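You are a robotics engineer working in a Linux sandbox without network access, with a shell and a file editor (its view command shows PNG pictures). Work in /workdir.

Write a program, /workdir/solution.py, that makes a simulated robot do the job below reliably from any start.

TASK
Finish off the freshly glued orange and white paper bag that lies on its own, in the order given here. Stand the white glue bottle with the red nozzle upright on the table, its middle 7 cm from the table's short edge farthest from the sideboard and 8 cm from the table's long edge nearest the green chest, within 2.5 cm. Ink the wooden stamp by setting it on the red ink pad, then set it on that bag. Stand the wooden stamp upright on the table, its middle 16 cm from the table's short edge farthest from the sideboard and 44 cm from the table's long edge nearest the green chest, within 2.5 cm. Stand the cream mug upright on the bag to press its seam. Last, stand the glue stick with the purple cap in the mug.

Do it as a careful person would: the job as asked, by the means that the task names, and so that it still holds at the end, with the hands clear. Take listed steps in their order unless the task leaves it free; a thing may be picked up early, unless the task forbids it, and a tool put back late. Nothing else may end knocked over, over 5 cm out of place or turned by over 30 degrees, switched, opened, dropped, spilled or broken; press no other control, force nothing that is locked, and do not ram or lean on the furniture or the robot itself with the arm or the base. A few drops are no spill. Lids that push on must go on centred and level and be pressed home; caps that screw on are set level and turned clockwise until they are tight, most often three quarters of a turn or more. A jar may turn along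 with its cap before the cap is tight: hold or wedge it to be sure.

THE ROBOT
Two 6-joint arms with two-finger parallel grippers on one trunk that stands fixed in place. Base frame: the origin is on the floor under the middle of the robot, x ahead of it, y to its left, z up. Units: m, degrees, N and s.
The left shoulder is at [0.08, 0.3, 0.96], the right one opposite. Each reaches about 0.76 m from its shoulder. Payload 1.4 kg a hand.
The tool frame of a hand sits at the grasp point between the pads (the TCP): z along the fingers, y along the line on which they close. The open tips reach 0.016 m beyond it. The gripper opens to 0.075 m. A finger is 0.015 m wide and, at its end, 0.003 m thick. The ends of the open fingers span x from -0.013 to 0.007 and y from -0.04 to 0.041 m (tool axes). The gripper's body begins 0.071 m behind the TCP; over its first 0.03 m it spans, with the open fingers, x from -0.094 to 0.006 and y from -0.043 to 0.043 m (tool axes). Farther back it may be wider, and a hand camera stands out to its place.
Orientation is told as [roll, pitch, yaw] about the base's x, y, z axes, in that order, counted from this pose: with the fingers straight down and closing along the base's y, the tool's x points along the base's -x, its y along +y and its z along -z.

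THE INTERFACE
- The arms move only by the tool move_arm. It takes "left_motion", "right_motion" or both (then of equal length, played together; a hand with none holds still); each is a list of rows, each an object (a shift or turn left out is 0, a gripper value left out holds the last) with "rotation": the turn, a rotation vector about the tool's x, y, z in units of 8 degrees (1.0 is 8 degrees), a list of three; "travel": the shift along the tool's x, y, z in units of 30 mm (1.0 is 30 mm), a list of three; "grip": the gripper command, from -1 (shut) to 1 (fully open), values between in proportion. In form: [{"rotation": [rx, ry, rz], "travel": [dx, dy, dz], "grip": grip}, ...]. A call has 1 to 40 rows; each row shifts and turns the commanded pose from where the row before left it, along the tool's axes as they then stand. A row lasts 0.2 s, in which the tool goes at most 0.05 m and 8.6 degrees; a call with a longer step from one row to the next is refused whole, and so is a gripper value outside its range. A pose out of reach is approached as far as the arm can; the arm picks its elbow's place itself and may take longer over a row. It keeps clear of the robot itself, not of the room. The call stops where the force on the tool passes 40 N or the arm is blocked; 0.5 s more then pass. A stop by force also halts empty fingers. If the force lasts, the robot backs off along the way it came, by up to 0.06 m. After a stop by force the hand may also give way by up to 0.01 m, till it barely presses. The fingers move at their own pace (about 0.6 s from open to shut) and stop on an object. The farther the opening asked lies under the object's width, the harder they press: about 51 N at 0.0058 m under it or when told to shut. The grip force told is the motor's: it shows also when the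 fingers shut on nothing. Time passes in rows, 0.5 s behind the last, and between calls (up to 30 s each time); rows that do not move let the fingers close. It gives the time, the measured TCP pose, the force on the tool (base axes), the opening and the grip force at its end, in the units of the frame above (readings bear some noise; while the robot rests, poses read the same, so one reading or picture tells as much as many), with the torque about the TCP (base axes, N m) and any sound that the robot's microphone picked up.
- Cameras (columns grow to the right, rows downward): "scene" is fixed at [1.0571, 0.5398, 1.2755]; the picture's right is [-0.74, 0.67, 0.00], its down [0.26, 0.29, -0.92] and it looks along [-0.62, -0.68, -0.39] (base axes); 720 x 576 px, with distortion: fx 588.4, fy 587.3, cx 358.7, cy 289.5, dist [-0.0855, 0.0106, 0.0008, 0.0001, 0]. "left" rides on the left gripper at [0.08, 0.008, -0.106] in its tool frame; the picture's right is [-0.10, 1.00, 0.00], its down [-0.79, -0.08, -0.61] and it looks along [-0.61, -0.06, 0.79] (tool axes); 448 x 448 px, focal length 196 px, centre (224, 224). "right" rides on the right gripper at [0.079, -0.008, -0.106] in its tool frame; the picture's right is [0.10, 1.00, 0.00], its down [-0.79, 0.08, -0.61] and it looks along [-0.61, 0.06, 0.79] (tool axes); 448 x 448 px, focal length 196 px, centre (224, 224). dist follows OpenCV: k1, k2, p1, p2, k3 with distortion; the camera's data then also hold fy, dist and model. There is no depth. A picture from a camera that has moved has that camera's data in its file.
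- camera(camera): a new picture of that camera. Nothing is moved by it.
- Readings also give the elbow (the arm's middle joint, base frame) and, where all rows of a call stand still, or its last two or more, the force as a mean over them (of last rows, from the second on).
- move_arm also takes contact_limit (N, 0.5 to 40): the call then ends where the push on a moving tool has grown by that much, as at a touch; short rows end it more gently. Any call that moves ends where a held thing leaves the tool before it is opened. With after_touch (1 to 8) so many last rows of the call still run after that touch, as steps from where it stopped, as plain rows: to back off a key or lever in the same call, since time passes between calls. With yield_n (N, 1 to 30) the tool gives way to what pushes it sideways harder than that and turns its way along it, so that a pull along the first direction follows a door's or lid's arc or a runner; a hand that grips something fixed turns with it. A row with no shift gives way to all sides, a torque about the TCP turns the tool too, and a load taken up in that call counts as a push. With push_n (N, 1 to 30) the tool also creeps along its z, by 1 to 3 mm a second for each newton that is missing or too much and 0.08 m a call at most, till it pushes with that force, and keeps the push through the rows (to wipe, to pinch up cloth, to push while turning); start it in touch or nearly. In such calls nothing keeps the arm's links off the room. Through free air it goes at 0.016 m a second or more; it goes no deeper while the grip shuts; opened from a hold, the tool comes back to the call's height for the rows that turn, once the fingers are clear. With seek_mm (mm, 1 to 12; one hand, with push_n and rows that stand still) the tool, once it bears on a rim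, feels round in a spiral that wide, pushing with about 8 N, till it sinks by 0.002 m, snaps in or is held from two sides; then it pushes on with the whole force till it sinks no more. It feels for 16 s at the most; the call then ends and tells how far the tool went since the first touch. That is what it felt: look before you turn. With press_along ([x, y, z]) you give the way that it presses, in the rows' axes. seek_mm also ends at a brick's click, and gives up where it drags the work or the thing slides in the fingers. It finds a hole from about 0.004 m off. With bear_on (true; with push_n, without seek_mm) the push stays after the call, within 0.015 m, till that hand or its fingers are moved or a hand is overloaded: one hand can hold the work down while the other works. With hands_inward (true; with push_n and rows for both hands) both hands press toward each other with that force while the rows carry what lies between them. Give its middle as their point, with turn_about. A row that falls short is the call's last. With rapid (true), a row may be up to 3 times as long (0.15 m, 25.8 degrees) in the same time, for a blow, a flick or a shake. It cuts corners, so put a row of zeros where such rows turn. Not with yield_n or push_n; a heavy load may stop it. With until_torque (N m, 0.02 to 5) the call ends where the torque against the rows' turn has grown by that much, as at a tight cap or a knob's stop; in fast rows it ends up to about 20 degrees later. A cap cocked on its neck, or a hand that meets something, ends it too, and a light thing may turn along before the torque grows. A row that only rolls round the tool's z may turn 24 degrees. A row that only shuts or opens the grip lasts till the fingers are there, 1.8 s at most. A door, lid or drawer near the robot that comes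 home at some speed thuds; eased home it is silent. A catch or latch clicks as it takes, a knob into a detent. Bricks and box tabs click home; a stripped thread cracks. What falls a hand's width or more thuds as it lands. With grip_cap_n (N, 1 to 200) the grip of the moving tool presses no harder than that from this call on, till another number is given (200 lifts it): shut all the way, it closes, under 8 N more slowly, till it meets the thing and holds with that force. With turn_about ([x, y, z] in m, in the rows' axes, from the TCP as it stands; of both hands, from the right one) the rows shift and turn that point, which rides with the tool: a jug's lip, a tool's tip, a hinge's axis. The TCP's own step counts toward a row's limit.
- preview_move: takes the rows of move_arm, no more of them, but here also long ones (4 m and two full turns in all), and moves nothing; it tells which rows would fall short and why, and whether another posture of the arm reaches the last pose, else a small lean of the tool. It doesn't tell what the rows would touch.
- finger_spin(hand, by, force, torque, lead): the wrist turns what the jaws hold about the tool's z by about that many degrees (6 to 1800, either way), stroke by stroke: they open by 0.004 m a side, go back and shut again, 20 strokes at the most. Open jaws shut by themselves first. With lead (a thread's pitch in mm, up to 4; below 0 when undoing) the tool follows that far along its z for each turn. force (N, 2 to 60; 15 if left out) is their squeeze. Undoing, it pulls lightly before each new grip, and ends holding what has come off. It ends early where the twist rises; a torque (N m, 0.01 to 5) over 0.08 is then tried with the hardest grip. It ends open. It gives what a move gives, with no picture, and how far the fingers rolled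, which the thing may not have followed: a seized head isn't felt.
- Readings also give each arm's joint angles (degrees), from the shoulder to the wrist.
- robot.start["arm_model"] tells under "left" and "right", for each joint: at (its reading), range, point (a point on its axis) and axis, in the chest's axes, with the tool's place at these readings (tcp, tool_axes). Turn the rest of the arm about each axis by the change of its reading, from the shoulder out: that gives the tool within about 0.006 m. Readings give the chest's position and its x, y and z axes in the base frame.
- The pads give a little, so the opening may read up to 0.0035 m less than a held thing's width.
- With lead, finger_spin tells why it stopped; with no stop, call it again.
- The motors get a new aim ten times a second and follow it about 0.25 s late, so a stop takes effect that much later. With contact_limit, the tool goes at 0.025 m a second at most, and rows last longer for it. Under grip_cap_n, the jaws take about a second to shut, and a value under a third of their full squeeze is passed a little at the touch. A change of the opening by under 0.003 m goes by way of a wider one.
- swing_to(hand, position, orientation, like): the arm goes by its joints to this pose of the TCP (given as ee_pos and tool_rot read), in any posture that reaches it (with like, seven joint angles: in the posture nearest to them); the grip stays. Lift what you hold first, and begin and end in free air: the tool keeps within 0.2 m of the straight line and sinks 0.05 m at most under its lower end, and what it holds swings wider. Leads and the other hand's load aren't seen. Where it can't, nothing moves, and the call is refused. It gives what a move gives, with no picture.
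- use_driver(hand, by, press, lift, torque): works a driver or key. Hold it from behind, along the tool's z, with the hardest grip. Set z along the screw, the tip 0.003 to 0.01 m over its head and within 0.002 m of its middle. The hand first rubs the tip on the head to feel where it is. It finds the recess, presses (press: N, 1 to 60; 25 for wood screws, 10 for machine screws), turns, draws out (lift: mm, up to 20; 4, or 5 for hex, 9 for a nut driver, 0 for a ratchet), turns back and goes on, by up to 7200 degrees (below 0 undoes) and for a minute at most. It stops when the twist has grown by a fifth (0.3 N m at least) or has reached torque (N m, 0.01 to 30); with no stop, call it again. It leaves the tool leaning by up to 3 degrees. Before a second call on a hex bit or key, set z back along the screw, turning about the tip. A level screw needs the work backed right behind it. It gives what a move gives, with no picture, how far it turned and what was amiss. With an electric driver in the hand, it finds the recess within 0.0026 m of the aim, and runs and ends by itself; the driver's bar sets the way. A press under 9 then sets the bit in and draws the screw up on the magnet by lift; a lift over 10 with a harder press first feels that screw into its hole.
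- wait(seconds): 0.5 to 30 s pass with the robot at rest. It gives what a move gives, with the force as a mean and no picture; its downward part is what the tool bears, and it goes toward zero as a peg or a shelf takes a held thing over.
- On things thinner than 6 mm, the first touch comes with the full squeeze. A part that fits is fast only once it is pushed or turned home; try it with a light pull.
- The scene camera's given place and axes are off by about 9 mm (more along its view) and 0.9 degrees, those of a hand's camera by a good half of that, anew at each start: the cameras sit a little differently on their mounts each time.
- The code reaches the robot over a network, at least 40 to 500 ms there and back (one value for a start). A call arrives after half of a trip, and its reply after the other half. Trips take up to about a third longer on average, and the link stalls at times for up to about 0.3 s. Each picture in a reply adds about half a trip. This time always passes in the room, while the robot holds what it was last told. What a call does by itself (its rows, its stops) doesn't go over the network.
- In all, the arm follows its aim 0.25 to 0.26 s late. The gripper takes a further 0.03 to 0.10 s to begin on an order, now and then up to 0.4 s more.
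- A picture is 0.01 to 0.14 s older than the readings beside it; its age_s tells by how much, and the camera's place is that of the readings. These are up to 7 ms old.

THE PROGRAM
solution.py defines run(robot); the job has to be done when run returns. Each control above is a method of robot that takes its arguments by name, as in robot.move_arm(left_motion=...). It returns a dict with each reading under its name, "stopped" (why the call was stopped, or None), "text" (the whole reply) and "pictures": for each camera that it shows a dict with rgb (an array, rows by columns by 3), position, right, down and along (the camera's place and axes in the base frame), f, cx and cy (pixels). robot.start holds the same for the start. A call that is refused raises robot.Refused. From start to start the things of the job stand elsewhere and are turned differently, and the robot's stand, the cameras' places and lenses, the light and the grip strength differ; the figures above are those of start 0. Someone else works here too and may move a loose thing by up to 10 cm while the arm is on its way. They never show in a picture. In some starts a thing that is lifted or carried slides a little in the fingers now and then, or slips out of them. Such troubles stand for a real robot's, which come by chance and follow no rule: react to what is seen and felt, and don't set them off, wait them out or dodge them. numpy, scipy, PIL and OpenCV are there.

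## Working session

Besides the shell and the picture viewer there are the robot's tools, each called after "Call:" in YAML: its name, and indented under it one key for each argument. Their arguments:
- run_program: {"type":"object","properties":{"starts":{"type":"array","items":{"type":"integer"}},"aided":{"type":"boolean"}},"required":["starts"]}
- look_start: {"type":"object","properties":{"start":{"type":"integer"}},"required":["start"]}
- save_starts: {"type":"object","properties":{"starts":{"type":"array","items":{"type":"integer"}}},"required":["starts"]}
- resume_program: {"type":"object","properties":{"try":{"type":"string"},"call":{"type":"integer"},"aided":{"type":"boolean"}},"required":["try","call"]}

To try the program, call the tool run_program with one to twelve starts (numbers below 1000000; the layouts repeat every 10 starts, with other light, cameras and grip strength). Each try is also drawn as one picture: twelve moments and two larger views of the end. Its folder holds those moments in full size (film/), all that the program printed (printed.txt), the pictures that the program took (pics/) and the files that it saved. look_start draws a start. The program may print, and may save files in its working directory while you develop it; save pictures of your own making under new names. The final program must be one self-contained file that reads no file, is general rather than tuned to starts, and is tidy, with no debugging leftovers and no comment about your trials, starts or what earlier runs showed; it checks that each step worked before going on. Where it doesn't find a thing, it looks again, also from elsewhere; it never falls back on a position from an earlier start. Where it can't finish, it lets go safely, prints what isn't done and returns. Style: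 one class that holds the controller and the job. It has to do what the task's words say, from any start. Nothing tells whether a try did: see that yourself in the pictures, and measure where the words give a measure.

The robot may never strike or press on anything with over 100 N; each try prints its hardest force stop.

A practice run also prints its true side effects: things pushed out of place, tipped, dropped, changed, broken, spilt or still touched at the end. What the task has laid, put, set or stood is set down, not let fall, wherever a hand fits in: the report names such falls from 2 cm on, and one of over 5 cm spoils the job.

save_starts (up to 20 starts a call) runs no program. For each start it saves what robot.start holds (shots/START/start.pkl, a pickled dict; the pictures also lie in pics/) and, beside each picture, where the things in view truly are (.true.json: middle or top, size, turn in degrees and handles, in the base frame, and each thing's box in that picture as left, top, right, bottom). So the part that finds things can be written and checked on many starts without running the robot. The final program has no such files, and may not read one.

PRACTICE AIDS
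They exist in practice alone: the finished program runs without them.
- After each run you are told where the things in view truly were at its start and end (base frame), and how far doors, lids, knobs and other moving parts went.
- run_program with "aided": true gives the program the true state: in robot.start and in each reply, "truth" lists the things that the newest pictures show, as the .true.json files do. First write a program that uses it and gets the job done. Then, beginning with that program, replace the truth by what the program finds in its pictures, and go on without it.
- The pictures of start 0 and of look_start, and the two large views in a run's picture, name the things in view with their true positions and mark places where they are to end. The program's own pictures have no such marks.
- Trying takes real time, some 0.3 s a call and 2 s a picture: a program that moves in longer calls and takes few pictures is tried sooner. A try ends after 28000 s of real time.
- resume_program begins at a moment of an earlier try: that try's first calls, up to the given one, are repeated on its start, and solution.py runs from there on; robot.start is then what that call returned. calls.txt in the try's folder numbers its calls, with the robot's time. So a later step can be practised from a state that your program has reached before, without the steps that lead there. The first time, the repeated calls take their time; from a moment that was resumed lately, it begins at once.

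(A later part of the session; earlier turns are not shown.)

```bash
cd /workdir; export OMP_NUM_THREADS=1 OPENBLAS_NUM_THREADS=1; timeout 100 python dev/rep.py 014_start2203 3 135 156 | cut -c1-240 | head -80; cat dev/faults.py; ls runs/014_start2203 runs/014_start2203/film
```

```text
135   track glue stick [.83] | err[ 8 -3 3] tilt 0/0 foot0.75
135   track glue bottle [.85] | err[ 9 -1 1] tilt 0/0 foot0.75
135   track stamp [.9] | err[ 8 -5 0] tilt 0/0 foot0.75
135   track mug [.9] | err[ 9 -3 2] tilt 0/0 foot0.75
135   track ink pad [.94] | err[ 9 -3 0] tilt 1/None foot0
135   track bag [.99] | err[14 1 0] tilt 0/None foot0
136 move True x1 [0 0 3] [-0.1 -0.5 -0.1]
137   track mug [.85] | err[ 8 -3 3] tilt 0/0 foot0.75
139 move True x2 [0 1 2] [-0.1 -0.  -0.1]
141   track mug [.83] | err[ 8 -3 2] tilt 0/0 foot0.75
141 move True x0 [0 0 2] [-0.3 -0.2  0.6]
142 grip r w6.6 f59.3 F[3.7, 0.5, 1.1]
144 move True x2 [ 1 0 -3] [ 0. -0.  0.]
146 load q0.86 G[-31 20 75] lean24 roll-1 w6.6 | err[ 8 -3 1] tilt 0/2 foot0.787
147 FAULT drop mug at 15/33 z0.819
148 grip r w27.6 f0.1 F[2.3, 0.9, -1.2]
148 TEXT heard: thud, thud
149 grip r w0.0 f45.0 F[-0.2, -0.2, -0.7]
150 carry NONE
151 move True x1 [ 1 0 -2] [-0.2  0.3 -0.2]
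152 grip r w74.6 f0.0 F[0.5, -0.4, -0.8]
153 TRUE MOVE glue bottle [-15  2  0] tilt 0
153 TRUE MOVE glue stick [ -8 -525 -785] tilt 90
153 TRUE MOVE jar lid [ 15 -11  0] tilt 0
153 TRUE MOVE balm jar [ 15 -11  0] tilt 0
154 MISSING glue stick [.04]
154 MISSING glue bottle [.67]
154   track stamp [.84] | err[ 8 -5 0] tilt 0/0 foot0.75
154   track ink pad [.96] | err[ 9 -3 0] tilt 1/None foot0
154   track bag [.99] | err[14 1 0] tilt 0/None foot0
   Giving up: I cannot find the glue stick.
Not done: stand the glue stick in the mug.
calls 305 real 1063

# ---- development fault injection (not part of the final program)
import os as _os
_start = int(_os.getcwd().rsplit('start', 1)[1]) if 'start' in _os.getcwd() else 0
_rng = np.random.default_rng(_start)
_todo = []
if 1000 <= _start < 3000:
    _steps = ['stand the glue b', 'ink the stamp', 'stamp the bag', 'stand the stamp ', 'stand the mug on', 'stand the glue s']
    _todo = [('move', _steps[i]) for i in _rng.permutation(6)[:3]] + [('support', _steps[_rng.choice([1, 2, 4, 5])])]
    if _start >= 2000: _todo = [('drop', _steps[[0, _rng.integers(1, 4), 4, 5][_start // 100 % 4]])]
_now = {'step': None, 'carry': False}
def _note(self, text):
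    self.robot.log[0].setdefault('notes', []).append({'name': 'fault', 'n0': len(self.robot.log), 'n': len(self.robot.log), 'r': text, 'thing': None})
def _fake_move(self, thing):
    for _ in range(200):
        a, d = _rng.uniform(0, 7), _rng.uniform(0.025, 0.1)
        P = self.displaced(thing.pose, np.array([d * np.cos(a), d * np.sin(a), 0, 0, 0, _rng.uniform(-.3, .3)]))
        others = self.obstacles(thing.name, *(['bag', 'ink pad'] if not thing.flat else []))
        if (self.apply(np.linalg.inv(self.table) @ P, thing.surface)[:, :2].min() > 0.0 and (thing.flat or self.load_clearance(thing, P[None], others)[0] > -0.002)
                and min(np.linalg.norm(P[:2, 3] - arm.base[:2]) for arm in self.arms.values()) < 0.64):
            _note(self, f'belief of {thing.name} shifted {((P - thing.pose)[:2, 3] * 1000).round()}'); thing.pose = P; return
_attempt, _carry, _follow = BagFinisher.attempt, BagFinisher.carry, BagFinisher.follow
def _attempt2(self, step):
    _now['step'] = step.text[:16]
    if ('move', _now['step']) in _todo:
        _todo.remove(('move', _now['step'])); _fake_move(self, step.thing)
    return _attempt(self, step)
def _carry2(self, arm, aim):
    if ('support', _now['step']) in _todo and aim().support:
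        _todo.remove(('support', _now['step'])); _fake_move(self, self.things[aim().support])
    _now['carry'] = True
    return _carry(self, arm, aim)
def _follow2(self, arm, path, pace, boost=1):
    first, _now['carry'] = _now['carry'], False
    if first and ('drop', _now['step']) in _todo:
        _todo.remove(('drop', _now['step'])); k = max(1, int(len(path) * _rng.uniform(0.05, 0.95)))
        _follow(self, arm, path[:k], pace, boost); _note(self, f'drop {arm.load.name} at {k}/{len(path)} z{self.apply(arm.load.pose, arm.load.surface)[:, 2].min():.3f}')
        g = float(np.clip(2 * (arm.hold.width + 0.022) / FULL_OPENING - 1, -1, 1))
        self.robot.move_arm(**{arm.hand + '_motion': [{'grip': g}, {}, {}]})
        self.reading.update(self.robot.move_arm(**{arm.hand + '_motion': [{'grip': -1}, {}]}))
        self.feel_load(arm, afresh=True)
        return False
    return _follow(self, arm, path, pace, boost)
BagFinisher.attempt, BagFinisher.carry, BagFinisher.follow = _attempt2, _carry2, _follow2
runs/014_start2203:
calls.txt
film
film.png
log.pkl
pics
printed.txt
solution.py

runs/014_start2203/film:
00_0s.png
01_86s.png
02_145s.png
03_222s.png
04_313s.png
05_354s.png
06_381s.png
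07_413s.png
08_450s.png
09_475s.png
10_495s.png
11_520s.png
```

```bash
cd /workdir; cat dev/p0.py dev/p4.py
```

```text
"""Finishes the glued paper bag: bottle up, stamp inked and used, mug on the bag, stick in the mug.

The arms' readings and the cameras' places are only roughly true, so the robot first calibrates
itself by matching the tablecloth between the hand cameras and the scene camera. Things are found
by fitting their shapes to the pictures. Every step is a planned pick and place that is looked at
before, during and after, and is repeated if it did not hold.

Poses are 4 x 4 matrices in the base frame, lengths are in metres and angles in radians.
"""
import itertools
from functools import partial
from types import SimpleNamespace as Record

import cv2
import numpy as np
from scipy.spatial import cKDTree
from scipy.spatial.transform import Rotation

HANDS = ("left", "right")
JOINTS = [0, 1, 3, 4, 5, 6]  # the third of the seven readings belongs to no joint
UP = np.array([0.0, 0.0, 1.0])
FULL_OPENING = 0.075
BEAM = np.array([[-0.05, -0.44, 0.79], [0.168, 0.44, 0.86]])  # the bar that carries the shoulders
PAD_MIDDLE = -0.003  # the tool's x at the middle of the tapering finger pads
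FRICTION = np.radians([0.2, 0.25, 0.4, 0.3, 0.3, 0.3])  # how far each joint stays behind its aim
STRETCH_FRICTION = np.radians([0, 1.1, 0, 0, 0, 0])  # and how much more for each metre of reach
DIP = 0.018  # how far a moving hand may sink under its path, for each metre of reach

TABLE_TOP = 0.75
CLOTH_HUE = np.array([1.08, 1.0, 1.0])  # the checked cloth's mean red, green and blue, in proportion
EDGE_ROUNDING = 0.008  # the cloth curves out of sight this far inside the table's edge
BOTTLE_PLACE = (0.08, 0.07)  # from the long edge by the chest, from the short edge
STAMP_PLACE = (0.44, 0.16)
MUG_FLOOR = 0.009
CLUTTER_HEIGHT = 0.025  # taken for all else that lies on the cloth
STANDOFF = 0.085  # the open hand comes from and leaves to this far from a grasp
LIFT = 0.035  # a thing is first lifted this far
MOST_TRIES = 12  # at one step
STILL_THERE = 0.9  # this share of the agreement that finds a thing is enough at its known place
NEAR_MISSES = 0.019 * np.array([(1, 0, 0), (0, 1, 0), (-1, 0, 0), (0, -1, 0)])  # tried round a thing that fits poorly

# How a held thing may have moved in the fingers, as (swing about their closing line, slide downward).
LOAD_GUESSES = [(0, 0), (0.25, 0), (-0.25, 0), (0, 0.012), (0.55, 0), (-0.55, 0), (0.25, 0.015), (-0.25, 0.015),
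                (0, 0.025), (0.9, 0), (-0.9, 0), (1.3, 0), (-1.3, 0)]
LOAD_SPREAD = [0.005, 0.002, 0.005, 0.04, 0.12, 0.06]  # how far off each guess may be, in the tool's axes
FIRM_SPREAD = [0.003, 0.0015, 0.003, 0.015, 0.025, 0.025]  # the same for a thing that has not moved

# The first looks, as (point on the table, camera's place) for the left arm; the right one mirrors them.
SURVEY = [((0.42, 0.27), (0.34, 0.3, 1.08)), ((0.66, 0.24), (0.46, 0.28, 1.06)),
          ((0.68, 0.0), (0.48, 0.13, 1.02)), ((0.42, 0.0), (0.38, 0.1, 1.06))]

# Pictures are matched in a plan view: their projection on this grid in the table's plane.
CELL = 0.002
GRID = np.stack(np.meshgrid(np.arange(0.1, 1.0, CELL), np.arange(-0.75, 0.75, CELL), [TABLE_TOP],
                            indexing="ij"), -1)[:, :, 0].astype(np.float32)

# Expected size of the errors that the calibration estimates.
SCENE_SPREAD = [0.009] * 3 + [0.011] * 3  # the scene camera's shift and turn
ARM_SPREAD = [0.025] * 6 + [0.002, 0.003, 0.012, 0.01] + [0.002] * 3 + [0.006] * 3  # offsets, sag, tool
VIEW_SPREAD = np.array([0.0012] * 3 + [0.005] * 3)  # what the arm's model leaves unexplained
EDGE_WEIGHT = 10  # of the papers' edges against the check pattern
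WORST_MISFIT = 3.4  # a picture that is off by more of these spreads is taken to be wrongly matched


class BagFinisher:
    """The controller and the job."""

    def __init__(self, robot):
        self.robot = robot
        self.reading = dict(robot.start)
        self.random = np.random.default_rng(0)
        self.arms = {hand: self.build_arm(hand) for hand in HANDS}
        self.things = self.build_things()
        self.error_spread = np.array(SCENE_SPREAD + 2 * ARM_SPREAD)
        self.error = np.zeros(len(self.error_spread))
        self.error_covariance = np.diag(self.error_spread ** 2)
        self.gains = {camera: np.ones(3) for camera in ("scene",) + HANDS}  # white balance
        self.scenes = []  # scene pictures, oldest first
        self.matched = []  # hand pictures that the calibration rests on
        self.reference = None  # the scene pictures' plan view
        self.table = None  # pose of the table's corner
        self.cloth = None  # grid cells seen to be bare cloth
        self.on_cloth = None  # grid cells within the cloth's bounds
        self.clutter = np.zeros((0, 3))  # points on whatever else stands on the table
        self.failed_grasps = []  # tool poses at which a pick went wrong

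    # ------------------------------------------------------------------ geometry

    @staticmethod
    def pose(position=(0, 0, 0), turn=(0, 0, 0), axes=None):
        """Poses from positions and either rotation vectors or matrices."""
        if axes is None:
            turn = np.asarray(turn, float)
            axes = Rotation.from_rotvec(turn.reshape(-1, 3)).as_matrix().reshape(turn.shape + (3,))
        position = np.asarray(position, float)
        pose = np.zeros(np.broadcast_shapes(position.shape[:-1], axes.shape[:-2]) + (4, 4))
        pose[..., :3, :3], pose[..., :3, 3], pose[..., 3, 3] = axes, position, 1
        return pose

    @staticmethod
    def apply(pose, points):
        return np.atleast_2d(points) @ np.swapaxes(pose[..., :3, :3], -1, -2) + pose[..., None, :3, 3]

    @staticmethod
    def shifted(pose, shift):
        pose = pose.copy()
        pose[..., :3, 3] += shift
        return pose

    @staticmethod
    def displaced(pose, change):
        """The pose shifted by change[:3] and turned about its own origin by change[3:]."""
        pose = pose.copy()
        pose[:3, :3] = Rotation.from_rotvec(change[3:]).as_matrix() @ pose[:3, :3]
        pose[:3, 3] += change[:3]
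        return pose

    @staticmethod
    def difference(target, pose):
        """The change that displaces pose to target."""
        turn = Rotation.from_matrix(target[:3, :3] @ pose[:3, :3].T).as_rotvec()
        return np.r_[target[:3, 3] - pose[:3, 3], turn]

    @staticmethod
    def point_motion(points, centre):
        """How points move with a small shift and a small turn about centre (n x 3 x 6)."""
        turning = np.cross(np.eye(3), (points - centre)[:, None]).transpose(0, 2, 1)
        return np.concatenate([np.broadcast_to(np.eye(3), turning.shape), turning], 2)

    @staticmethod
    def blur(image, sigma):
        return cv2.GaussianBlur(image.astype(np.float32), (0, 0), sigma)

    @staticmethod
    def sample(image, pixels):
        """The image at these pixel places (rows x columns x 2), zero outside it."""
        pixels = np.clip(pixels - 0.5, -9, 2000).astype(np.float32)
        return cv2.remap(image, pixels[..., 0], pixels[..., 1], cv2.INTER_LINEAR)

    # ------------------------------------------------------------------ planning

    def line(self, start, end, step=0.012, turn=0.1):
        """Evenly spaced poses after start, up to end."""
        change = self.difference(end, start)
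        count = int(max(np.linalg.norm(change[:3]) / step, np.linalg.norm(change[3:]) / turn)) + 1
        shares = np.arange(1, count + 1)[:, None] / count
        turns = self.pose(turn=shares * change[3:])[:, :3, :3]
        return self.pose(start[:3, 3] + shares * change[:3], axes=turns @ start[:3, :3])

    def swing(self, arm, start, end):
        """The poses after start, up to end, through which the tool goes if all joints turn evenly."""
        first, last = self.solve(arm, np.array([start, end]))[0]
        count = int(np.abs(last - first).max() / 0.05) + 2
        return np.concatenate([self.chain(arm, np.linspace(first, last, count + 1)[1:-1])[2], [end]])

    def obstacles(self, *spared):
        """A search tree of points on all that stands on the table, except the spared things."""
        points = [self.apply(thing.pose, thing.surface) for thing in self.things.values()
                  if thing.pose is not None and not thing.held and thing.name not in spared]
        return cKDTree(np.concatenate(points + [self.clutter, BEAM]))

    @staticmethod
    def distance(tree, points):
        return np.minimum(tree.query(points, distance_upper_bound=0.09)[0], 0.09)

    def clearance(self, arm, poses, opening, obstacles, thing=None, places=None, give=0):
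        """How far hand and forearm keep from the table, the beam, the obstacles and the thing at its places."""
        centres, radii = self.arm_spheres(arm, poses, opening)
        beam = np.linalg.norm(centres - np.clip(centres, *BEAM), axis=-1)
        gaps = np.minimum(np.minimum(centres[..., 2] - TABLE_TOP, beam), self.distance(obstacles, centres))
        if thing:
            gaps = np.minimum(gaps, self.distance(thing.tree, self.apply(np.linalg.inv(places), centres)) + give)
        return (gaps - radii).min(-1)

    def risk(self, arm, poses, clearance, least_slack=0.035):
        """The cost of tool poses that come near an obstacle or the arm's limits; infinite if they touch."""
        slack = self.solve(arm, poses)[1]
        cost = 2.5 * np.exp(-np.maximum(clearance, 0) / 0.005) + 2 * np.exp(-np.maximum(slack, 0) / 0.1)
        return np.where((clearance > 0) & (slack > least_slack), cost, np.inf)

    def access(self, arm, poses, opening, obstacles, thing, places, give=0):
        """For tool poses at a thing: the cost of getting the open hand in or out, and the shift that frees it."""
        cost, shifts = np.full(len(poses), np.inf), np.zeros((len(poses), 3))
        places = np.broadcast_to(places, poses.shape)

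        def risk(chosen, shift):
            dip = DIP * np.linalg.norm(poses[chosen, :2, 3] - arm.base[:2], axis=1, keepdims=True)
            tools = self.shifted(poses[chosen], shift - np.minimum(dip, shift * UP))
            return self.risk(arm, tools, self.clearance(arm, tools, opening, obstacles, thing, places[chosen], give))

        chosen = np.flatnonzero(self.solve(arm, poses)[1] > 0.035)
        if not len(chosen):
            return cost, shifts
        inmost = risk(chosen, 0)
        chosen, inmost = chosen[np.isfinite(inmost)], inmost[np.isfinite(inmost)]
        for upward in (0.3, 0, 1, 9):
            if not len(chosen):
                break
            way = upward * UP - poses[chosen, :3, 2]
            way *= STANDOFF / np.linalg.norm(way, axis=1, keepdims=True)
            worst = np.max([inmost] + [risk(chosen, share * way) for share in (0.15, 0.35, 0.6, 1)], 0)
            total = (inmost + worst) / 2
            better = total < cost[chosen] - 0.05
            cost[chosen[better]], shifts[chosen[better]] = total[better], way[better]
            chosen, inmost = chosen[cost[chosen] > inmost + 0.1], inmost[cost[chosen] > inmost + 0.1]
        return cost, shifts

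    def grasps(self, thing, hold):
        """Tool poses in the thing's frame that pinch it at this hold with level jaws, and their costs."""
        up = thing.pose[2, :3]
        first = np.arctan2(up[1], up[0]) if hold.step < np.pi / 2 and up[2] < 0.9 else hold.first
        azimuth, lean, back = (grid.ravel() for grid in np.meshgrid(
            first + np.arange(0, 2 * np.pi - 0.01, hold.step), np.radians(hold.leans), hold.backs))
        jaws = np.c_[-np.sin(azimuth), np.cos(azimuth), 0 * azimuth]
        fingers = np.sin(lean)[:, None] * np.cross(jaws, UP) - np.cos(lean)[:, None] * UP
        points = hold.height * UP + hold.radius * jaws - back[:, None] * fingers
        grasps = np.concatenate([self.pose(points, axes=np.stack([np.cross(side, fingers), side, fingers], -1))
                                 for side in (jaws, -jaws)[:1 + (hold.radius > 0)]])
        grasps = grasps @ self.pose((-PAD_MIDDLE, 0, 0))
        costs = np.resize(hold.cost + 40 * back + 0.8 * np.minimum(lean ** 2, 1), len(grasps))
        usable = (np.abs(grasps[:, :3, 1] @ up) < 0.22) & (grasps[:, :3, 2] @ up < -0.3)
        return grasps[usable], costs[usable]

    def picks(self, thing):
        """The ways to pick the thing up where it is, cheapest first."""
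        obstacles, found = self.obstacles(thing.name), []
        for hold in thing.holds:
            grasps, costs = self.grasps(thing, hold)
            tools = thing.pose @ grasps
            for failed in self.failed_grasps:
                costs = costs + 0.5 * np.exp(-(((tools - failed) / (0.3, 0.3, 0.3, 0.02)) ** 2).sum((1, 2)))
            for arm in self.arms.values():
                access, shifts = self.access(arm, tools, hold.opening, obstacles, thing, thing.pose)
                found += [Record(thing=thing, arm=arm, hold=hold, grasp=grasps[i], tool=tools[i], shift=shifts[i],
                                 cost=costs[i] + access[i], aside=None) for i in np.flatnonzero(np.isfinite(access))]
        return sorted(found, key=lambda pick: pick.cost)

    def load_clearance(self, thing, places, obstacles):
        """How far the thing at these places keeps from the obstacles."""
        points = thing.surface[::len(thing.surface) // 300 + 1]
        return self.distance(obstacles, self.apply(places, points)).min(-1) - 0.003

    def placings(self, thing, arm, hold, grasp, start, goal):
        """The ways to set the thing down with this grasp, cheapest first; it is picked up at start."""
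        tools, opening = goal.poses @ grasp, hold.width + goal.release
        hand = self.hand_spheres(opening)
        gap = (self.distance(thing.tree, self.apply(grasp, hand[:, :3])) - hand[:, 3]).min()
        give = max(0.003 - gap, 0) * thing.held  # what is already in the hand does not collide with it
        costs, shifts = self.access(arm, tools, opening, goal.obstacles, thing, goal.poses, give)
        joints = self.solve(arm, tools)[0] - self.solve(arm, start @ grasp)[0]
        costs += goal.costs + 0.08 * np.linalg.norm(joints, axis=1) + 0.5 * (1 + tools[:, 2, 2])
        return [Record(pose=goal.poses[i], shift=shifts[i], cost=costs[i], release=goal.release)
                for i in np.argsort(costs) if np.isfinite(costs[i])]

    def route(self, arm, start, end, opening, thing=None, grasp=None):
        """A free path of tool poses from start to end, kept low if it carries a thing; None if there is none."""
        obstacles, best = self.obstacles(*[thing.name] if thing else []), (np.inf, None)
        across = np.cross(UP, end[:3, 3] - start[:3, 3])
        across /= np.linalg.norm(across) + 1e-9
        bulges = [aside * across for aside in (0, 0.05, -0.05, 0.11, -0.11)] + [0.035 * UP]
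        for rise, bulge in itertools.product((0, 0.03, 0.07, 0.12), bulges):
            detour = 8 * (rise + bulge[2]) + 3 * np.linalg.norm(bulge[:2])
            for by_joints in (False, True):
                if detour + 0.2 * by_joints >= best[0]:
                    continue
                stops = [start, self.shifted(start, rise * UP), self.shifted(end, rise * UP), end]
                across_path = self.swing(arm, *stops[1:3]) if by_joints else self.line(*stops[1:3])
                bow = np.sin(np.linspace(0, np.pi, len(across_path) + 1)[1:, None]) * bulge
                path = np.concatenate([self.line(*stops[:2]), self.shifted(across_path, bow), self.line(*stops[2:])])
                angles = self.solve(arm, np.concatenate([[start], path]))[0]
                if np.abs(np.diff(angles, axis=0)).max() > 0.35:
                    continue
                gaps = self.clearance(arm, path, opening, obstacles)
                if thing:
                    places = path @ np.linalg.inv(grasp)
                    lowest = self.apply(places, thing.surface[::7])[..., 2].min(-1)
                    gaps = np.min([gaps, self.load_clearance(thing, places, obstacles), lowest - TABLE_TOP], 0)
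                ends = np.minimum(*(np.linalg.norm(path[:, :3, 3] - pose[:3, 3], axis=1) for pose in (start, end)))
                risks = self.risk(arm, path, gaps * np.interp(ends, (0.02, 0.06), (0.6, 0.3)), -0.01)
                risks = np.where(ends > 0.005, risks, 0)
                cost = detour + 0.2 * by_joints + 0.6 * risks.max() + risks.mean()
                if cost < best[0]:
                    best = cost, path
        return best[1]

    def carry_route(self, thing, arm, grasp, start, end, goal):
        """The path from the tool pose start to the pose over the thing's place end."""
        return self.route(arm, start, self.shifted(end @ grasp, goal.hover * UP), thing.holds[0].width, thing, grasp)

    def plan(self, thing, goal):
        """The cheapest pick that lets the same hand set the thing on the goal, or None."""
        options = []
        for pick in self.picks(thing) if len(goal.poses) else []:
            if len(options) >= 5 and pick.cost + 0.4 > sorted(option[0] for option in options)[0]:
                break
            options += [(pick.cost + placing.cost, pick, placing)
                        for placing in self.placings(thing, pick.arm, pick.hold, pick.grasp, thing.pose, goal)[:2]]
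        for cost, pick, placing in sorted(options, key=lambda option: option[0])[:40]:
            lifted = self.shifted(pick.tool, LIFT * UP)
            if self.carry_route(thing, pick.arm, pick.grasp, lifted, placing.pose, goal) is not None:
                pick.cost, pick.placing = cost, placing
                return pick
        return None

    def make_goal(self, thing, point, turns=None, costs=0, support=None, rest=0, looks=(0.02,), release=0.03):
        """Poses that rest the thing with its middle over point, in each of the turns about the vertical.

        looks are the heights at which the thing is held for a look, release is how far the jaws open at the end.
        There are no poses while the support is missing.
        """
        turns = np.radians(np.arange(0, 360, 15)) if turns is None else turns
        poses = self.pose(turn=turns[:, None] * UP) @ thing.rests[rest]
        if rest:
            poses = self.shifted(poses, -self.apply(poses, thing.middle)[:, 0] * (1, 1, 0))
        poses = self.shifted(poses, point)
        inward = self.apply(np.linalg.inv(self.table) @ poses, thing.parts[0].corners)[..., :2].min((1, 2))
        room = np.minimum(self.load_clearance(thing, poses, self.obstacles(thing.name, support)), inward - 0.012)
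        usable = (room > 0.001) & (support is None or not self.things[support].missing)
        return Record(poses=poses[usable], costs=(costs + 2 * np.exp(-np.abs(room) / 0.008))[usable], point=point,
                      support=support, looks=looks, hover=max(LIFT, *looks), release=release,
                      obstacles=self.obstacles(thing.name))

    def free_spots(self, thing):
        """Points of bare cloth with room for the thing, the roomiest and handiest first."""
        spots = GRID[::5, ::5].astype(float)
        on_table = self.apply(np.linalg.inv(self.table), spots)[..., :2]
        room = cv2.distanceTransform(np.uint8(self.cloth), cv2.DIST_L2, 5)[::5, ::5] * CELL
        room = np.min([room, self.distance(self.obstacles(thing.name), spots + 0.02 * UP), on_table.min(-1) - 0.01], 0)
        for name, place in (("glue bottle", BOTTLE_PLACE), ("stamp", STAMP_PLACE)):
            if name != thing.name:
                room = np.minimum(room, np.linalg.norm(on_table - place, axis=-1) - 0.06)
        reach = np.min([np.linalg.norm(spots[..., :2] - arm.base[:2], axis=-1) for arm in self.arms.values()], 0)
        away = np.linalg.norm(spots - self.things["bag"].pose[:3, 3], axis=-1)
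        room[away > 0.36] = 0  # farther from the work stand tall things
        merit = np.minimum(room, 0.05) - 0.15 * np.abs(reach - 0.4) - 0.05 * away
        chosen = []
        for spot in spots[room > 0.025][np.argsort(-merit[room > 0.025])]:
            if len(chosen) < 7 and all(np.linalg.norm(spot - other) > 0.05 for other in chosen):
                chosen.append(spot)
        return chosen

    def suppose(self, thing, pose, planner):
        """What the planner gives if the thing is at pose, or is not there at all."""
        actual, thing.pose = thing.pose, pose
        result, thing.pose = planner(), actual
        return result

    def plan_aside(self, thing, onward):
        """A pick that takes the thing to bare cloth, so that the onward planner then finds a way; or None."""
        if not self.picks(thing):
            return None
        lying = int(np.argmax([abs(rest[2, :3] @ thing.pose[2, :3]) for rest in thing.rests]))
        for rest, spot in itertools.product(sorted({0, lying}), self.free_spots(thing)):
            for turns in np.radians(np.arange(0, 360, 15)).reshape(6 if rest else 1, -1):
                aim = partial(self.make_goal, thing, spot, turns, rest=rest)
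                pick = self.plan(thing, aim())
                if pick and self.suppose(thing, pick.placing.pose, onward):
                    pick.aside = aim
                    return pick
        return None

    def plan_next(self, thing, aim):
        """The next pick on the way to the goal: straight there, by way of bare cloth, or of what is in the way."""
        def direct():
            return self.plan(thing, aim())

        def anyhow():
            return direct() or self.plan_aside(thing, direct)

        pick = anyhow()
        others = [other for other in self.things.values() if other is not thing and not (other.flat or other.placed)]
        for other in sorted(others, key=lambda other: np.linalg.norm(other.pose[:3, 3] - thing.pose[:3, 3])):
            if not pick and self.suppose(other, None, anyhow):
                pick = self.plan_aside(other, anyhow)
        return pick

    def viewpoint(self, arm, target, eye):
        """A reachable tool pose, high over the table, whose camera sees target from near eye; and its cost."""
        eyes = eye + 0.03 * self.random.normal(size=(1500, 3))
        sight = (target - eyes) / np.linalg.norm(target - eyes, axis=1, keepdims=True)
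        right = np.cross(sight, self.random.normal(size=eyes.shape))
        right /= np.linalg.norm(right, axis=1, keepdims=True)
        cameras = self.pose(eyes, axes=np.stack([right, np.cross(sight, right), sight], -1))
        tools = cameras @ self.pose(turn=(-0.33, 0, 0)) @ np.linalg.inv(arm.mount)
        angles, slack = self.solve(arm, tools)
        cost = 12 * np.linalg.norm(eyes - eye, axis=1) + 0.25 * np.abs(angles[:, 5]) + 0.5 * (1 + tools[:, 2, 2])
        cost[(slack < 0.15) | (tools[:, 2, 3] < TABLE_TOP + 0.17)] = np.inf
        return tools[cost.argmin()], cost.min()
```

```bash
cd /workdir; cat dev/p5.py | head -270
```

```text
    # ------------------------------------------------------------------ moving

    def send(self, arm, rows, **options):
        """Plays the rows; False if they were stopped or the load is gone."""
        loaded = arm.load
        for first in range(0, len(rows), 40):
            self.reading.update(self.robot.move_arm(**{arm.hand + "_motion": rows[first:first + 40]}, **options))
            stopped = self.reading["stopped"]
            if stopped:
                arm.command = self.read_pose(arm.hand)
            if loaded:
                self.feel_load(arm, afresh=stopped)
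            if stopped or arm.load is not loaded:
                return False
        return True

    def feel_load(self, arm, afresh=False):
        """Keeps the load's pose with the hand, and notes it as missing once the fingers have shut on nothing."""
        if afresh:
            self.reading.update(self.robot.wait(seconds=0.5))
        thing = arm.load
        thing.pose = self.tool(arm) @ np.linalg.inv(arm.grasp)
        if self.opening(arm) < max(0.0012, arm.hold.width - 0.02):
            self.lose_load(arm)

    @staticmethod
    def lose_load(arm):
        arm.load.held, arm.load.missing, arm.load = False, True, None

    @staticmethod
    def row(arm, command):
        step, arm.command = np.linalg.inv(arm.command) @ command, command
        return {"travel": (step[:3, 3] / 0.03).tolist(),
                "rotation": (Rotation.from_matrix(step[:3, :3]).as_rotvec(degrees=True) / 8).tolist()}

    def steer(self, arm, commands, pace):
        """Leads the arm's aim through these poses, by up to pace a row."""
        rows, last = [], None
        legs = [self.line(start, end, pace / 3, 0.04) for start, end in zip([arm.command, *commands], commands)]
        for command in np.concatenate(legs):
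            change = self.difference(command, arm.command)
            if np.linalg.norm(change[:3]) > pace or np.linalg.norm(change[3:]) > 0.13:
                rows.append(self.row(arm, last))
            last = command
        return self.send(arm, rows + [self.row(arm, last)])

    def joint_state(self, arm):
        """The joints' angles as read, how far their aim leads them, and how far friction holds them back."""
        read = self.read_pose(arm.hand)
        angles, aims = self.solve(arm, np.array([read, arm.command]))[0]
        return angles, aims - angles, self.friction(arm, read)

    @staticmethod
    def friction(arm, pose):
        return FRICTION + STRETCH_FRICTION * np.linalg.norm(pose[:2, 3] - arm.base[:2])

    def follow(self, arm, path, pace, boost=1):
        """Moves the true tool along the path, with each joint's aim ahead by what friction and the load take."""
        angles, lead, friction = self.joint_state(arm)
        droop = lead - np.clip(lead, -friction, friction) if arm.load else 0
        aims = []
        for pose in path:
            step = self.solve(arm, self.as_read(arm, pose))[0] - angles
            short = boost * np.sign(step) * self.friction(arm, pose) + droop - lead
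            lead = lead + short * (1 - np.exp(-np.abs(step) / np.where(short * step > 0, 0.004, 0.15)))
            angles = angles + step
            aims.append(np.clip(angles + lead, arm.limits[:, 0] + 0.005, arm.limits[:, 1] - 0.005))
        return self.steer(arm, self.chain(arm, np.array(aims))[2], pace)

    def move_to(self, arm, pose, tolerance, pace=0.015):
        """Moves the tool straight to pose and corrects what the soft joints leave; False if it is held up."""
        before, boost = np.zeros(3), 1
        for _ in range(6):
            shift, turn = np.split(self.difference(pose, self.tool(arm)), 2)
            distance = np.linalg.norm(shift)
            if distance < tolerance and np.linalg.norm(turn) < 12 * tolerance:
                break
            remaining, before = shift @ before / (before @ before + 1e-9), shift
            if remaining < -0.3:
                boost *= 0.4
            lead = ((arm.command - self.read_pose(arm.hand))[:3, 3] @ shift - 0.02 * max(shift[2], 0)) / distance
            strained = lead > 0.003 + 0.036 * np.linalg.norm(pose[:2, 3] - arm.base[:2])
            if strained and remaining > 0.85 and distance > 0.008:
                return False
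            if not self.follow(arm, self.line(self.tool(arm), pose), pace, boost):
                return False
        return True

    def withdraw(self, arm, shift):
        """Moves the tool straight by shift, or as much of it as the arm reaches."""
        path = self.line(self.tool(arm), self.shifted(self.tool(arm), shift))
        reachable = np.cumprod(self.solve(arm, path)[1] > 0.01) > 0
        if reachable.any():
            self.move_to(arm, path[reachable][-1], 0.009, 0.02)

    def set_jaws(self, arm, opening, **options):
        self.send(arm, [{"grip": float(np.clip(2 * opening / FULL_OPENING - 1, -1, 1))}, {}], **options)

    def travel(self, arm, pose):
        """Takes the empty hand to pose by a free path, rising first if there is none."""
        for _ in range(2):
            path = self.route(arm, self.tool(arm), pose, self.opening(arm))
            if path is not None and self.follow(arm, path, 0.04):
                shift, turn = np.split(self.difference(arm.command, self.read_pose(arm.hand)), 2)
                if np.linalg.norm(shift) > 0.022 or np.linalg.norm(turn) > 0.06:
                    arm.command = self.read_pose(arm.hand)  # a row that falls short shifts the robot's aim untold
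                return True
            self.withdraw(arm, 0.05 * UP - 0.02 * self.tool(arm)[:3, 2])
        return False

    def park(self, *arms):
        for arm in arms:
            side = np.sign(arm.base[1])
            pose = self.pose((0.26, 0.5 * side, 1.02), (0, 0, 0.7 * side)) @ self.pose(turn=(0, np.pi - 0.3, 0))
            if np.linalg.norm(self.tool(arm)[:3, 3] - pose[:3, 3]) > 0.04:
                self.travel(arm, pose)

    def other(self, arm):
        return self.arms[HANDS[1 - HANDS.index(arm.hand)]]

    # ------------------------------------------------------------------ looking

    def look_at(self, target, eye, arms):
        """A list with a picture of target from near eye, by the hand that gets there best; empty if none does."""
        options = [(*self.viewpoint(arm, np.array(target), np.array(eye)), arm) for arm in arms]
        pose, cost, arm = min(options, key=lambda option: option[1])
        if np.isinf(cost):
            return []
        self.park(self.other(arm))
        return [self.take_view(arm.hand)] if self.travel(arm, pose) else []

    def look_around(self, point, arms=None):
        """Like look_at, for a point on the table and from some new side."""
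        target = np.r_[point[:2], TABLE_TOP + 0.02]
        offset = self.random.normal(size=3) * (0.04, 0.07, 0) + (-0.06 - 0.5 * max(point[0] - 0.5, 0), 0, 0.29)
        return self.look_at(target, target + offset, arms or self.arms.values())

    def observe(self, arm):
        return [self.take_view(arm.hand), self.take_view("scene")]

    def recognise(self, thing, views, effort=0):
        """Searches the views for a missing thing, the wider the more effort; returns the likeliest pose."""
        pose, quality = self.search(thing, views, 0.17 + 0.01 * effort ** 2)
        moved = np.linalg.norm((pose - thing.pose)[:3, 3]) if quality and thing.pose is not None else 0.2
        if quality > thing.sure * (STILL_THERE if moved < 0.008 else 1 - 0.025 * effort * (moved < 0.17)):
            thing.pose, thing.missing = pose, False
        return pose

    def find(self, thing, views=()):
        """Finds the thing in the views, or else by looking again: at the best hint and elsewhere by turns."""
        hint, looks, points = self.recognise(thing, views) if views else thing.pose, [], []
        for effort in range(9):
            if not thing.missing:
                break
            if hint is None or effort % 3 == 2:
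                reachable = np.linalg.norm(GRID[..., :2], axis=-1) < 0.75
                spots = self.random.choice(GRID[self.within(thing, 0.1 + 0.03 * effort) & reachable], 6)
                points.append(max(spots, key=lambda spot: min((np.linalg.norm(spot - p) for p in points), default=0)))
            else:
                points.append(self.apply(hint, thing.middle)[0])
            looks = looks[-1:] + self.look_around(points[-1])
            hint = self.recognise(thing, looks + [self.take_view("scene")], effort)

    def missing(self):
        return [thing for thing in self.things.values() if thing.missing]

    def find_missing(self):
        for thing in self.missing():
            self.find(thing)

    def find_with_load(self, arm):
        """Looks for what is missing from a little higher up, without tilting the load."""
        views = []
        for rise in (0, 0.04, 0.04):
            if arm.load and self.missing():
                self.withdraw(arm, rise * UP)
                views = views[::2] + self.observe(arm)
                for thing in self.missing():
                    self.recognise(thing, views)

    def survey(self):
        """Looks over all that the arms reach, calibrates on the pictures and finds the things and the table."""
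        self.scenes = [self.make_view("scene", self.robot.start["pictures"]["scene"])]
        views = [self.make_view(hand, self.robot.start["pictures"][hand]) for hand in HANDS]
        for _ in range(3):
            for arm in self.uncalibrated():
                side = np.array([1, np.sign(arm.base[1]), 1])
                for target, eye in SURVEY:
                    views += self.look_at(side * (*target, TABLE_TOP), side * eye, [arm])
            self.park(*self.arms.values())
            scene = self.take_view("scene")
            self.calibrate(views)
            if not self.uncalibrated():
                break
        else:
            raise RuntimeError("I cannot match the cameras' pictures")
        views.append(scene)
        self.map_cloth(views)
        for thing in self.things.values():
            self.find(thing, views)
            if thing.missing:
                raise RuntimeError(f"I cannot find the {thing.name}")
        bag = self.things["bag"].pose[:3, 3]
        for _ in range(5):
            self.table = self.find_table(views, bag)
            if self.table is not None:
                return self.map_clutter()
            views += self.look_around(bag + self.random.normal(size=3) * 0.12)
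        raise RuntimeError("I cannot find the table's edges")

    def uncalibrated(self):
        return [arm for arm in self.arms.values() if sum(view.arm is arm for view in self.matched) < 2]

    def track(self, thing, views):
        """Notes whether a resting thing is missing from its place, which a close hand picture also corrects.

        False if the views do not show that place.
        """
        views = [view for view in views if self.shows(view, thing, thing.pose)]
        pose, quality = self.fit_resting(thing, thing.pose, views, turn=0.025)
        if quality is None:
            return False
        for shift in NEAR_MISSES if 0.75 * thing.sure < quality < 0.85 else ():
            rival, agreement = self.fit_resting(thing, self.shifted(thing.pose, shift), views, turn=0.025)
            if (agreement or 0) > 1.1 * quality:
                pose, quality = rival, agreement
        thing.missing = quality < STILL_THERE * thing.sure or np.linalg.norm((pose - thing.pose)[:3, 3]) > 0.016
        if not thing.missing and any(view.arm and np.linalg.norm((view.pose - pose)[:3, 3]) < 0.35 for view in views):
            thing.pose = pose
        return True

    def review(self, views):
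        """Tracks all resting things; False if one of them has just gone missing."""
        resting = [thing for thing in self.things.values() if not (thing.held or thing.missing)]
        for thing in resting:
            self.track(thing, views)
        return not any(thing.missing for thing in resting)

    def inspect(self):
        """Takes the hands out of the way and makes sure of where everything is."""
        self.park(*self.arms.values())
        views = [self.take_view("scene")]
        for thing in self.things.values():
            if not self.track(thing, views) and not thing.flat:
                thing.missing = True
        self.find_missing()

    def check_load(self, arm, views):
        """Measures how the thing sits between the fingers; the more it seems to have swung, the better it must fit."""
        thing, tool, seat = arm.load, views[0].origin, np.linalg.inv(arm.grasp)
        best, quality = self.fit(thing, tool @ seat, views, FIRM_SPREAD, frame=tool)
        quality = quality or 0
        for count, (swing, slide) in enumerate(LOAD_GUESSES):
            if quality < (0.87 if count < 4 else 0.67):
                start = self.shifted(tool, -slide * UP) @ self.pose(turn=(0, swing, 0)) @ seat
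                pose = self.fit(thing, start, views, LOAD_SPREAD, 0.012, tool)[0]
                pose, agreement = self.fit(thing, pose, views, LOAD_SPREAD, 0.006, tool)
                doubt = 1.02 + min(0.6 * np.linalg.norm(self.difference(pose, tool @ seat)[3:]), 0.16)
                if (agreement or 0) / doubt > quality:
                    best, quality = pose, agreement / doubt
        if quality > 0.65 * thing.sure:
            arm.grasp = np.linalg.inv(best) @ tool
        self.feel_load(arm, afresh=quality < thing.sure)

    # ------------------------------------------------------------------ picking and placing

    def still_fits(self, pick, planned):
        """Whether the thing is still about where the pick was planned for, and the way to it is still free."""
        thing, arm = pick.thing, pick.arm
```

```bash
cd /workdir; cat dev/p5.py | tail -n +271
```

```text
        target = thing.pose @ pick.grasp
        change, path = self.difference(target, planned), self.line(self.tool(arm), target)
        gaps = self.clearance(arm, path, pick.hold.opening, self.obstacles(thing.name), thing, thing.pose)
        return (not thing.missing and np.linalg.norm(change[:3]) < 0.012 and np.linalg.norm(change[3:]) < 0.2
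                and np.isfinite(self.risk(arm, path, gaps + 0.003, 0.005)).all())

    def approach(self, pick):
        """Brings the open fingers round the thing, looking on the way; False if that fails."""
        thing, arm = pick.thing, pick.arm
        planned = thing.pose @ pick.grasp
        self.park(self.other(arm))
        self.set_jaws(arm, pick.hold.opening)
        if not self.travel(arm, self.shifted(planned, pick.shift)):
            return False
        undisturbed = self.review(self.observe(arm))
        for share, tolerance in ((0.4, 0.005), (0, 0.003)):
            target = self.shifted(thing.pose @ pick.grasp, share * pick.shift)
            if not (undisturbed and self.still_fits(pick, planned) and self.move_to(arm, target, tolerance)):
                break
            self.track(thing, [self.take_view(arm.hand)] if share else self.observe(arm))
        else:
            if self.still_fits(pick, planned) and self.move_to(arm, thing.pose @ pick.grasp, 0.003):
                return True
        gone = (planned[:3, 3] + pick.shift - self.tool(arm)[:3, 3]) @ pick.shift / STANDOFF ** 2
        self.withdraw(arm, max(gone, 0) * pick.shift)
        return False

    def pick_up(self, pick):
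        """Picks the thing up as planned; False if it has moved or did not come along."""
        thing, arm, hold = pick.thing, pick.arm, pick.hold
        if not self.approach(pick):
            return False
        self.set_jaws(arm, 0, grip_cap_n=hold.force)
        grasp = np.linalg.inv(thing.pose) @ self.tool(arm)
        centring = (np.linalg.inv(grasp) @ pick.grasp)[:3, 3] * (0, 1, 0)  # the jaws push the thing to their middle
        arm.load, arm.hold, arm.grasp, thing.held = thing, hold, grasp @ self.pose(centring), True
        if self.opening(arm) > hold.width + hold.play:
            self.lose_load(arm)
        else:
            self.feel_load(arm)
        if not arm.load:
            self.set_jaws(arm, hold.opening)
            self.withdraw(arm, pick.shift)
            return False
        self.withdraw(arm, LIFT * UP)
        if arm.load:
            self.check_load(arm, self.observe(arm))
        if not arm.load:
            self.clear_hand(arm)
        return arm.load is not None

    def clear_hand(self, arm):
        """Takes the hand up and away from a thing that has slipped out of it."""
        self.withdraw(arm, 0.06 * UP - 0.04 * self.tool(arm)[:3, 2])
        self.set_jaws(arm, FULL_OPENING)

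    def line_up(self, arm, aim, placing, height):
        """Holds the load at height over its place and looks; False if the placing no longer fits."""
        grasp, point = arm.grasp, aim().point
        if not self.move_to(arm, self.shifted(placing.pose @ grasp, height * UP), 0.005):
            return False
        views = self.observe(arm)
        self.check_load(arm, views)
        undisturbed, goal = self.review(views), aim()
        placing.pose = self.shifted(placing.pose, goal.point - point)
        return (arm.load and undisturbed and len(goal.poses) and np.linalg.norm(goal.point - point) < 0.012
                and np.linalg.norm(self.difference(arm.grasp, grasp)[3:]) < 0.15)

    def carry(self, arm, aim):
        """Brings the load to just over the goal that aim() gives; the placing, or None if it cannot."""
        thing = arm.load
        for _ in range(5):
            goal, start = aim(), self.tool(arm)
            paths = ((placing, self.carry_route(thing, arm, arm.grasp, start, placing.pose, goal))
                     for placing in self.placings(thing, arm, arm.hold, arm.grasp, thing.pose, goal)[:8])
            placing, path = next((pair for pair in paths if pair[1] is not None), (None, None))
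            if path is None:
                return None
            if self.follow(arm, path, 0.025) and all(self.line_up(arm, aim, placing, height) for height in goal.looks):
                return placing
            if arm.load:
                self.withdraw(arm, max(goal.hover + placing.pose[2, 3] - thing.pose[2, 3], 0) * UP)
            self.find_with_load(arm)
            if not arm.load:
                break
        return None

    def set_down(self, arm, placing):
        """Lowers the load until it bears on its place, lets go and takes the hand away; False if it is lost."""
        thing = arm.load
        self.move_to(arm, self.shifted(placing.pose @ arm.grasp, 0.005 * UP), 0.003, 0.01)
        fingers = self.tool(arm)[:3, 2]
        down = fingers[2] * fingers * (1, 1, 0) - UP  # slanted, since the soft wrist would skid the load forward
        for push, aimed in enumerate(thing.pose[2, 3] - 0.006 * np.arange(6)):
            height = thing.pose[2, 3]
            if not arm.load or height - aimed > 0.005 + 1.5 * max(height - placing.pose[2, 3], 0):
                break
            self.follow(arm, [self.shifted(self.tool(arm), 0.006 * down)], 0.005, 0.5 ** push)
        if not arm.load:
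            return False
        thing.held, arm.load = False, None
        thing.pose = self.shifted(placing.pose, (thing.pose - placing.pose)[:3, 3] * (1, 1, 0))
        self.set_jaws(arm, arm.hold.width + placing.release)
        self.withdraw(arm, placing.shift)
        return True

    def put_aside(self, arm):
        """Sets a load that cannot go to its goal on free cloth, or else straight down; False if it is lost."""
        thing = arm.load
        for rest, spot in itertools.product(range(len(thing.rests)), self.free_spots(thing)):
            placing = self.carry(arm, partial(self.make_goal, thing, spot, rest=rest))
            if placing or not arm.load:
                return bool(placing) and self.set_down(arm, placing)
        return self.put_straight_down(arm)

    def put_straight_down(self, arm):
        thing = arm.load
        below = self.shifted(thing.pose, (TABLE_TOP - self.apply(thing.pose, thing.surface)[:, 2].min()) * UP)
        return self.set_down(arm, Record(pose=below, shift=STANDOFF * UP, release=0.03))

    def deliver(self, arm, aim):
        """Empties the hand and looks at the result; True if the load was set on the goal that aim() gives."""
        placing = self.carry(arm, aim)
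        delivered = bool(placing) and self.set_down(arm, placing)
        if not delivered and not (arm.load and self.put_aside(arm)):
            self.clear_hand(arm)
        self.review(self.observe(arm))
        return delivered

    # ------------------------------------------------------------------ the job

    def on_the_table(self, thing, place):
        return self.make_goal(thing, self.apply(self.table, np.array([*place, 0]))[0])

    def on_the_pad(self, stamp):
        pad = self.things["ink pad"].pose
        askew = np.radians(np.arange(-50, 51, 10))
        turns = np.arctan2(pad[1, 0], pad[0, 0]) + np.r_[askew, askew + np.pi]
        return self.make_goal(stamp, pad[:3, 3], turns, 2.5 * np.r_[askew, askew] ** 2, "ink pad")

    def on_the_bag(self, thing):
        return self.make_goal(thing, self.things["bag"].pose[:3, 3], support="bag")

    def in_the_mug(self, stick):
        floor = self.things["mug"].pose[:3, 3] + MUG_FLOOR * UP
        return self.make_goal(stick, floor, support="mug", looks=(0.112, 0.102), release=0.014)

    def list_steps(self):
        """The job's steps in their order.

        A thing has to be set within tolerance of its goal and lean of upright, and to stay within limit.
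        """
        def step(text, name, tolerance, limit, aim, *details, lean=0.26):
            thing = self.things[name]
            return Record(text=text, thing=thing, tolerance=tolerance, limit=limit, lean=lean,
                          aim=partial(aim, thing, *details), done=False, tries=0)

        return [
            step("stand the glue bottle at its place", "glue bottle", 0.011, 0.017, self.on_the_table, BOTTLE_PLACE),
            step("ink the stamp", "stamp", 0.013, 0.019, self.on_the_pad),
            step("stamp the bag", "stamp", 0.027, 0.027, self.on_the_bag),
            step("stand the stamp at its place", "stamp", 0.011, 0.017, self.on_the_table, STAMP_PLACE),
            step("stand the mug on the bag", "mug", 0.012, 0.025, self.on_the_bag),
            step("stand the glue stick in the mug", "glue stick", 0.03, 0.034, self.in_the_mug, lean=0.6)]

    def holds(self, step, distance):
        """Whether the step's thing stands within distance of its goal."""
        pose = step.thing.pose
        offset = (self.apply(pose, step.thing.key)[0] - step.aim().point)[:2]
        return pose[2, 2] > np.cos(step.lean) and np.linalg.norm(offset) < distance

    def attempt(self, step):
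        """One pick and place toward the step; True if it is then seen to have set the thing on its goal."""
        needed = [self.things[name] for name in (step.thing.name, step.aim().support) if name]
        for thing in needed:
            if thing.missing:
                raise RuntimeError(f"I cannot find the {thing.name}")
        if step.aim().support == "mug" and self.holds(step, step.tolerance):
            return True
        pick, delivered = self.plan_next(step.thing, step.aim), False
        if not pick:
            for thing in needed:
                thing.missing = True  # a fresh look may show a way
        elif not self.pick_up(pick):
            self.failed_grasps.append(pick.tool)
        else:
            delivered = self.deliver(pick.arm, pick.aside or step.aim) and not pick.aside
        self.find_missing()
        return delivered and not step.thing.missing and self.holds(step, step.tolerance)

    def revise(self, steps):
        """Takes up again each step whose result is still needed but no longer holds."""
        bottle, inking, stamping, stamp, mug, stick = steps
        for step in (bottle, stamp, mug, stick) + (inking,) * (not stamping.done):
            if step.done and not self.holds(step, step.limit):
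                step.thing.missing = True  # a second look comes before anything is undone
                self.find(step.thing)
                step.done = self.holds(step, step.limit)
        stick.done = stick.done and mug.done
        for step in (bottle, stamp, mug, stick):
            step.thing.placed = step.done

    def work(self, steps):
        """Attempts the first open step until a last look finds them all done."""
        while step := next((step for step in steps if not step.done), None):
            step.tries += 1
            if step.tries > MOST_TRIES:
                raise RuntimeError(f"I cannot get the {step.thing.name} to its place")
            step.done = self.attempt(step)
            if all(step.done for step in steps):
                self.inspect()
            self.revise(steps)

    def leave(self):
        """Sets down whatever is still held and takes both hands out of the way."""
        for arm in self.arms.values():
            if arm.load:
                self.put_straight_down(arm)
        self.park(*self.arms.values())

    def run(self):
        steps = self.list_steps()
        try:
            self.survey()
            self.work(steps)
            for thing in self.missing():
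                print(f"Not checked at the end: the {thing.name}, which I no longer see.")
        except (RuntimeError, ValueError, cv2.error, self.robot.Refused) as trouble:
            print(f"Giving up: {trouble}.")
            print(f"Not done: {'; '.join(step.text for step in steps if not step.done) or 'the last check'}.")
            for arm in self.arms.values():
                arm.command = self.read_pose(arm.hand)
        self.leave()


def run(robot):
    BagFinisher(robot).run()
```

```bash
cd /workdir; export OMP_NUM_THREADS=1 OPENBLAS_NUM_THREADS=1; sed -n 140,160p runs/014_start2203/calls.txt | cut -c1-200; ls runs/014_start2203/pics | head -80 | tr '\n' ' '; timeout 200 python dev/rep.py pics 014_start2203 143 156
```

```text
140 216.7 s camera
141 217.4 s camera
142 219.1 s move_arm
143 220.3 s move_arm
144 221.4 s move_arm
145 221.5 s camera
146 222.0 s camera
147 225.8 s move_arm
148 227.3 s move_arm
149 228.5 s move_arm
150 229.6 s wait
151 231.5 s move_arm
152 232.9 s move_arm
153 233.0 s camera
154 233.7 s camera
155 236.4 s move_arm
156 236.5 s camera
157 237.2 s camera
158 242.9 s move_arm
159 243.1 s camera
160 243.8 s camera
000_left.json 000_left.png 000_right.json 000_right.png 000_scene.json 000_scene.png 003_left.json 003_left.png 006_left.json 006_left.png 008_left.json 008_left.png 010_left.json 010_left.png 014_right.json 014_right.png 017_right.json 017_right.png 019_right.json 019_right.png 022_right.json 022_right.png 025_scene.json 025_scene.png 029_right.json 029_right.png 030_scene.json 030_scene.png 033_right.json 033_right.png 037_right.json 037_right.png 038_scene.json 038_scene.png 041_right.json 041_right.png 042_scene.json 042_scene.png 046_right.json 046_right.png 047_scene.json 047_scene.png 054_right.json 054_right.png 055_scene.json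 055_scene.png 059_right.json 059_right.png 060_scene.json 060_scene.png 062_right.json 062_right.png 064_right.json 064_right.png 065_scene.json 065_scene.png 068_right.json 068_right.png 069_scene.json 069_scene.png 073_right.json 073_right.png 074_scene.json 074_scene.png 083_right.json 083_right.png 084_scene.json 084_scene.png 087_right.json 087_right.png 088_scene.json 088_scene.png 090_right.json 090_right.png 092_right.json 092_right.png 093_scene.json 093_scene.png 097_right.json 097_right.png 
```

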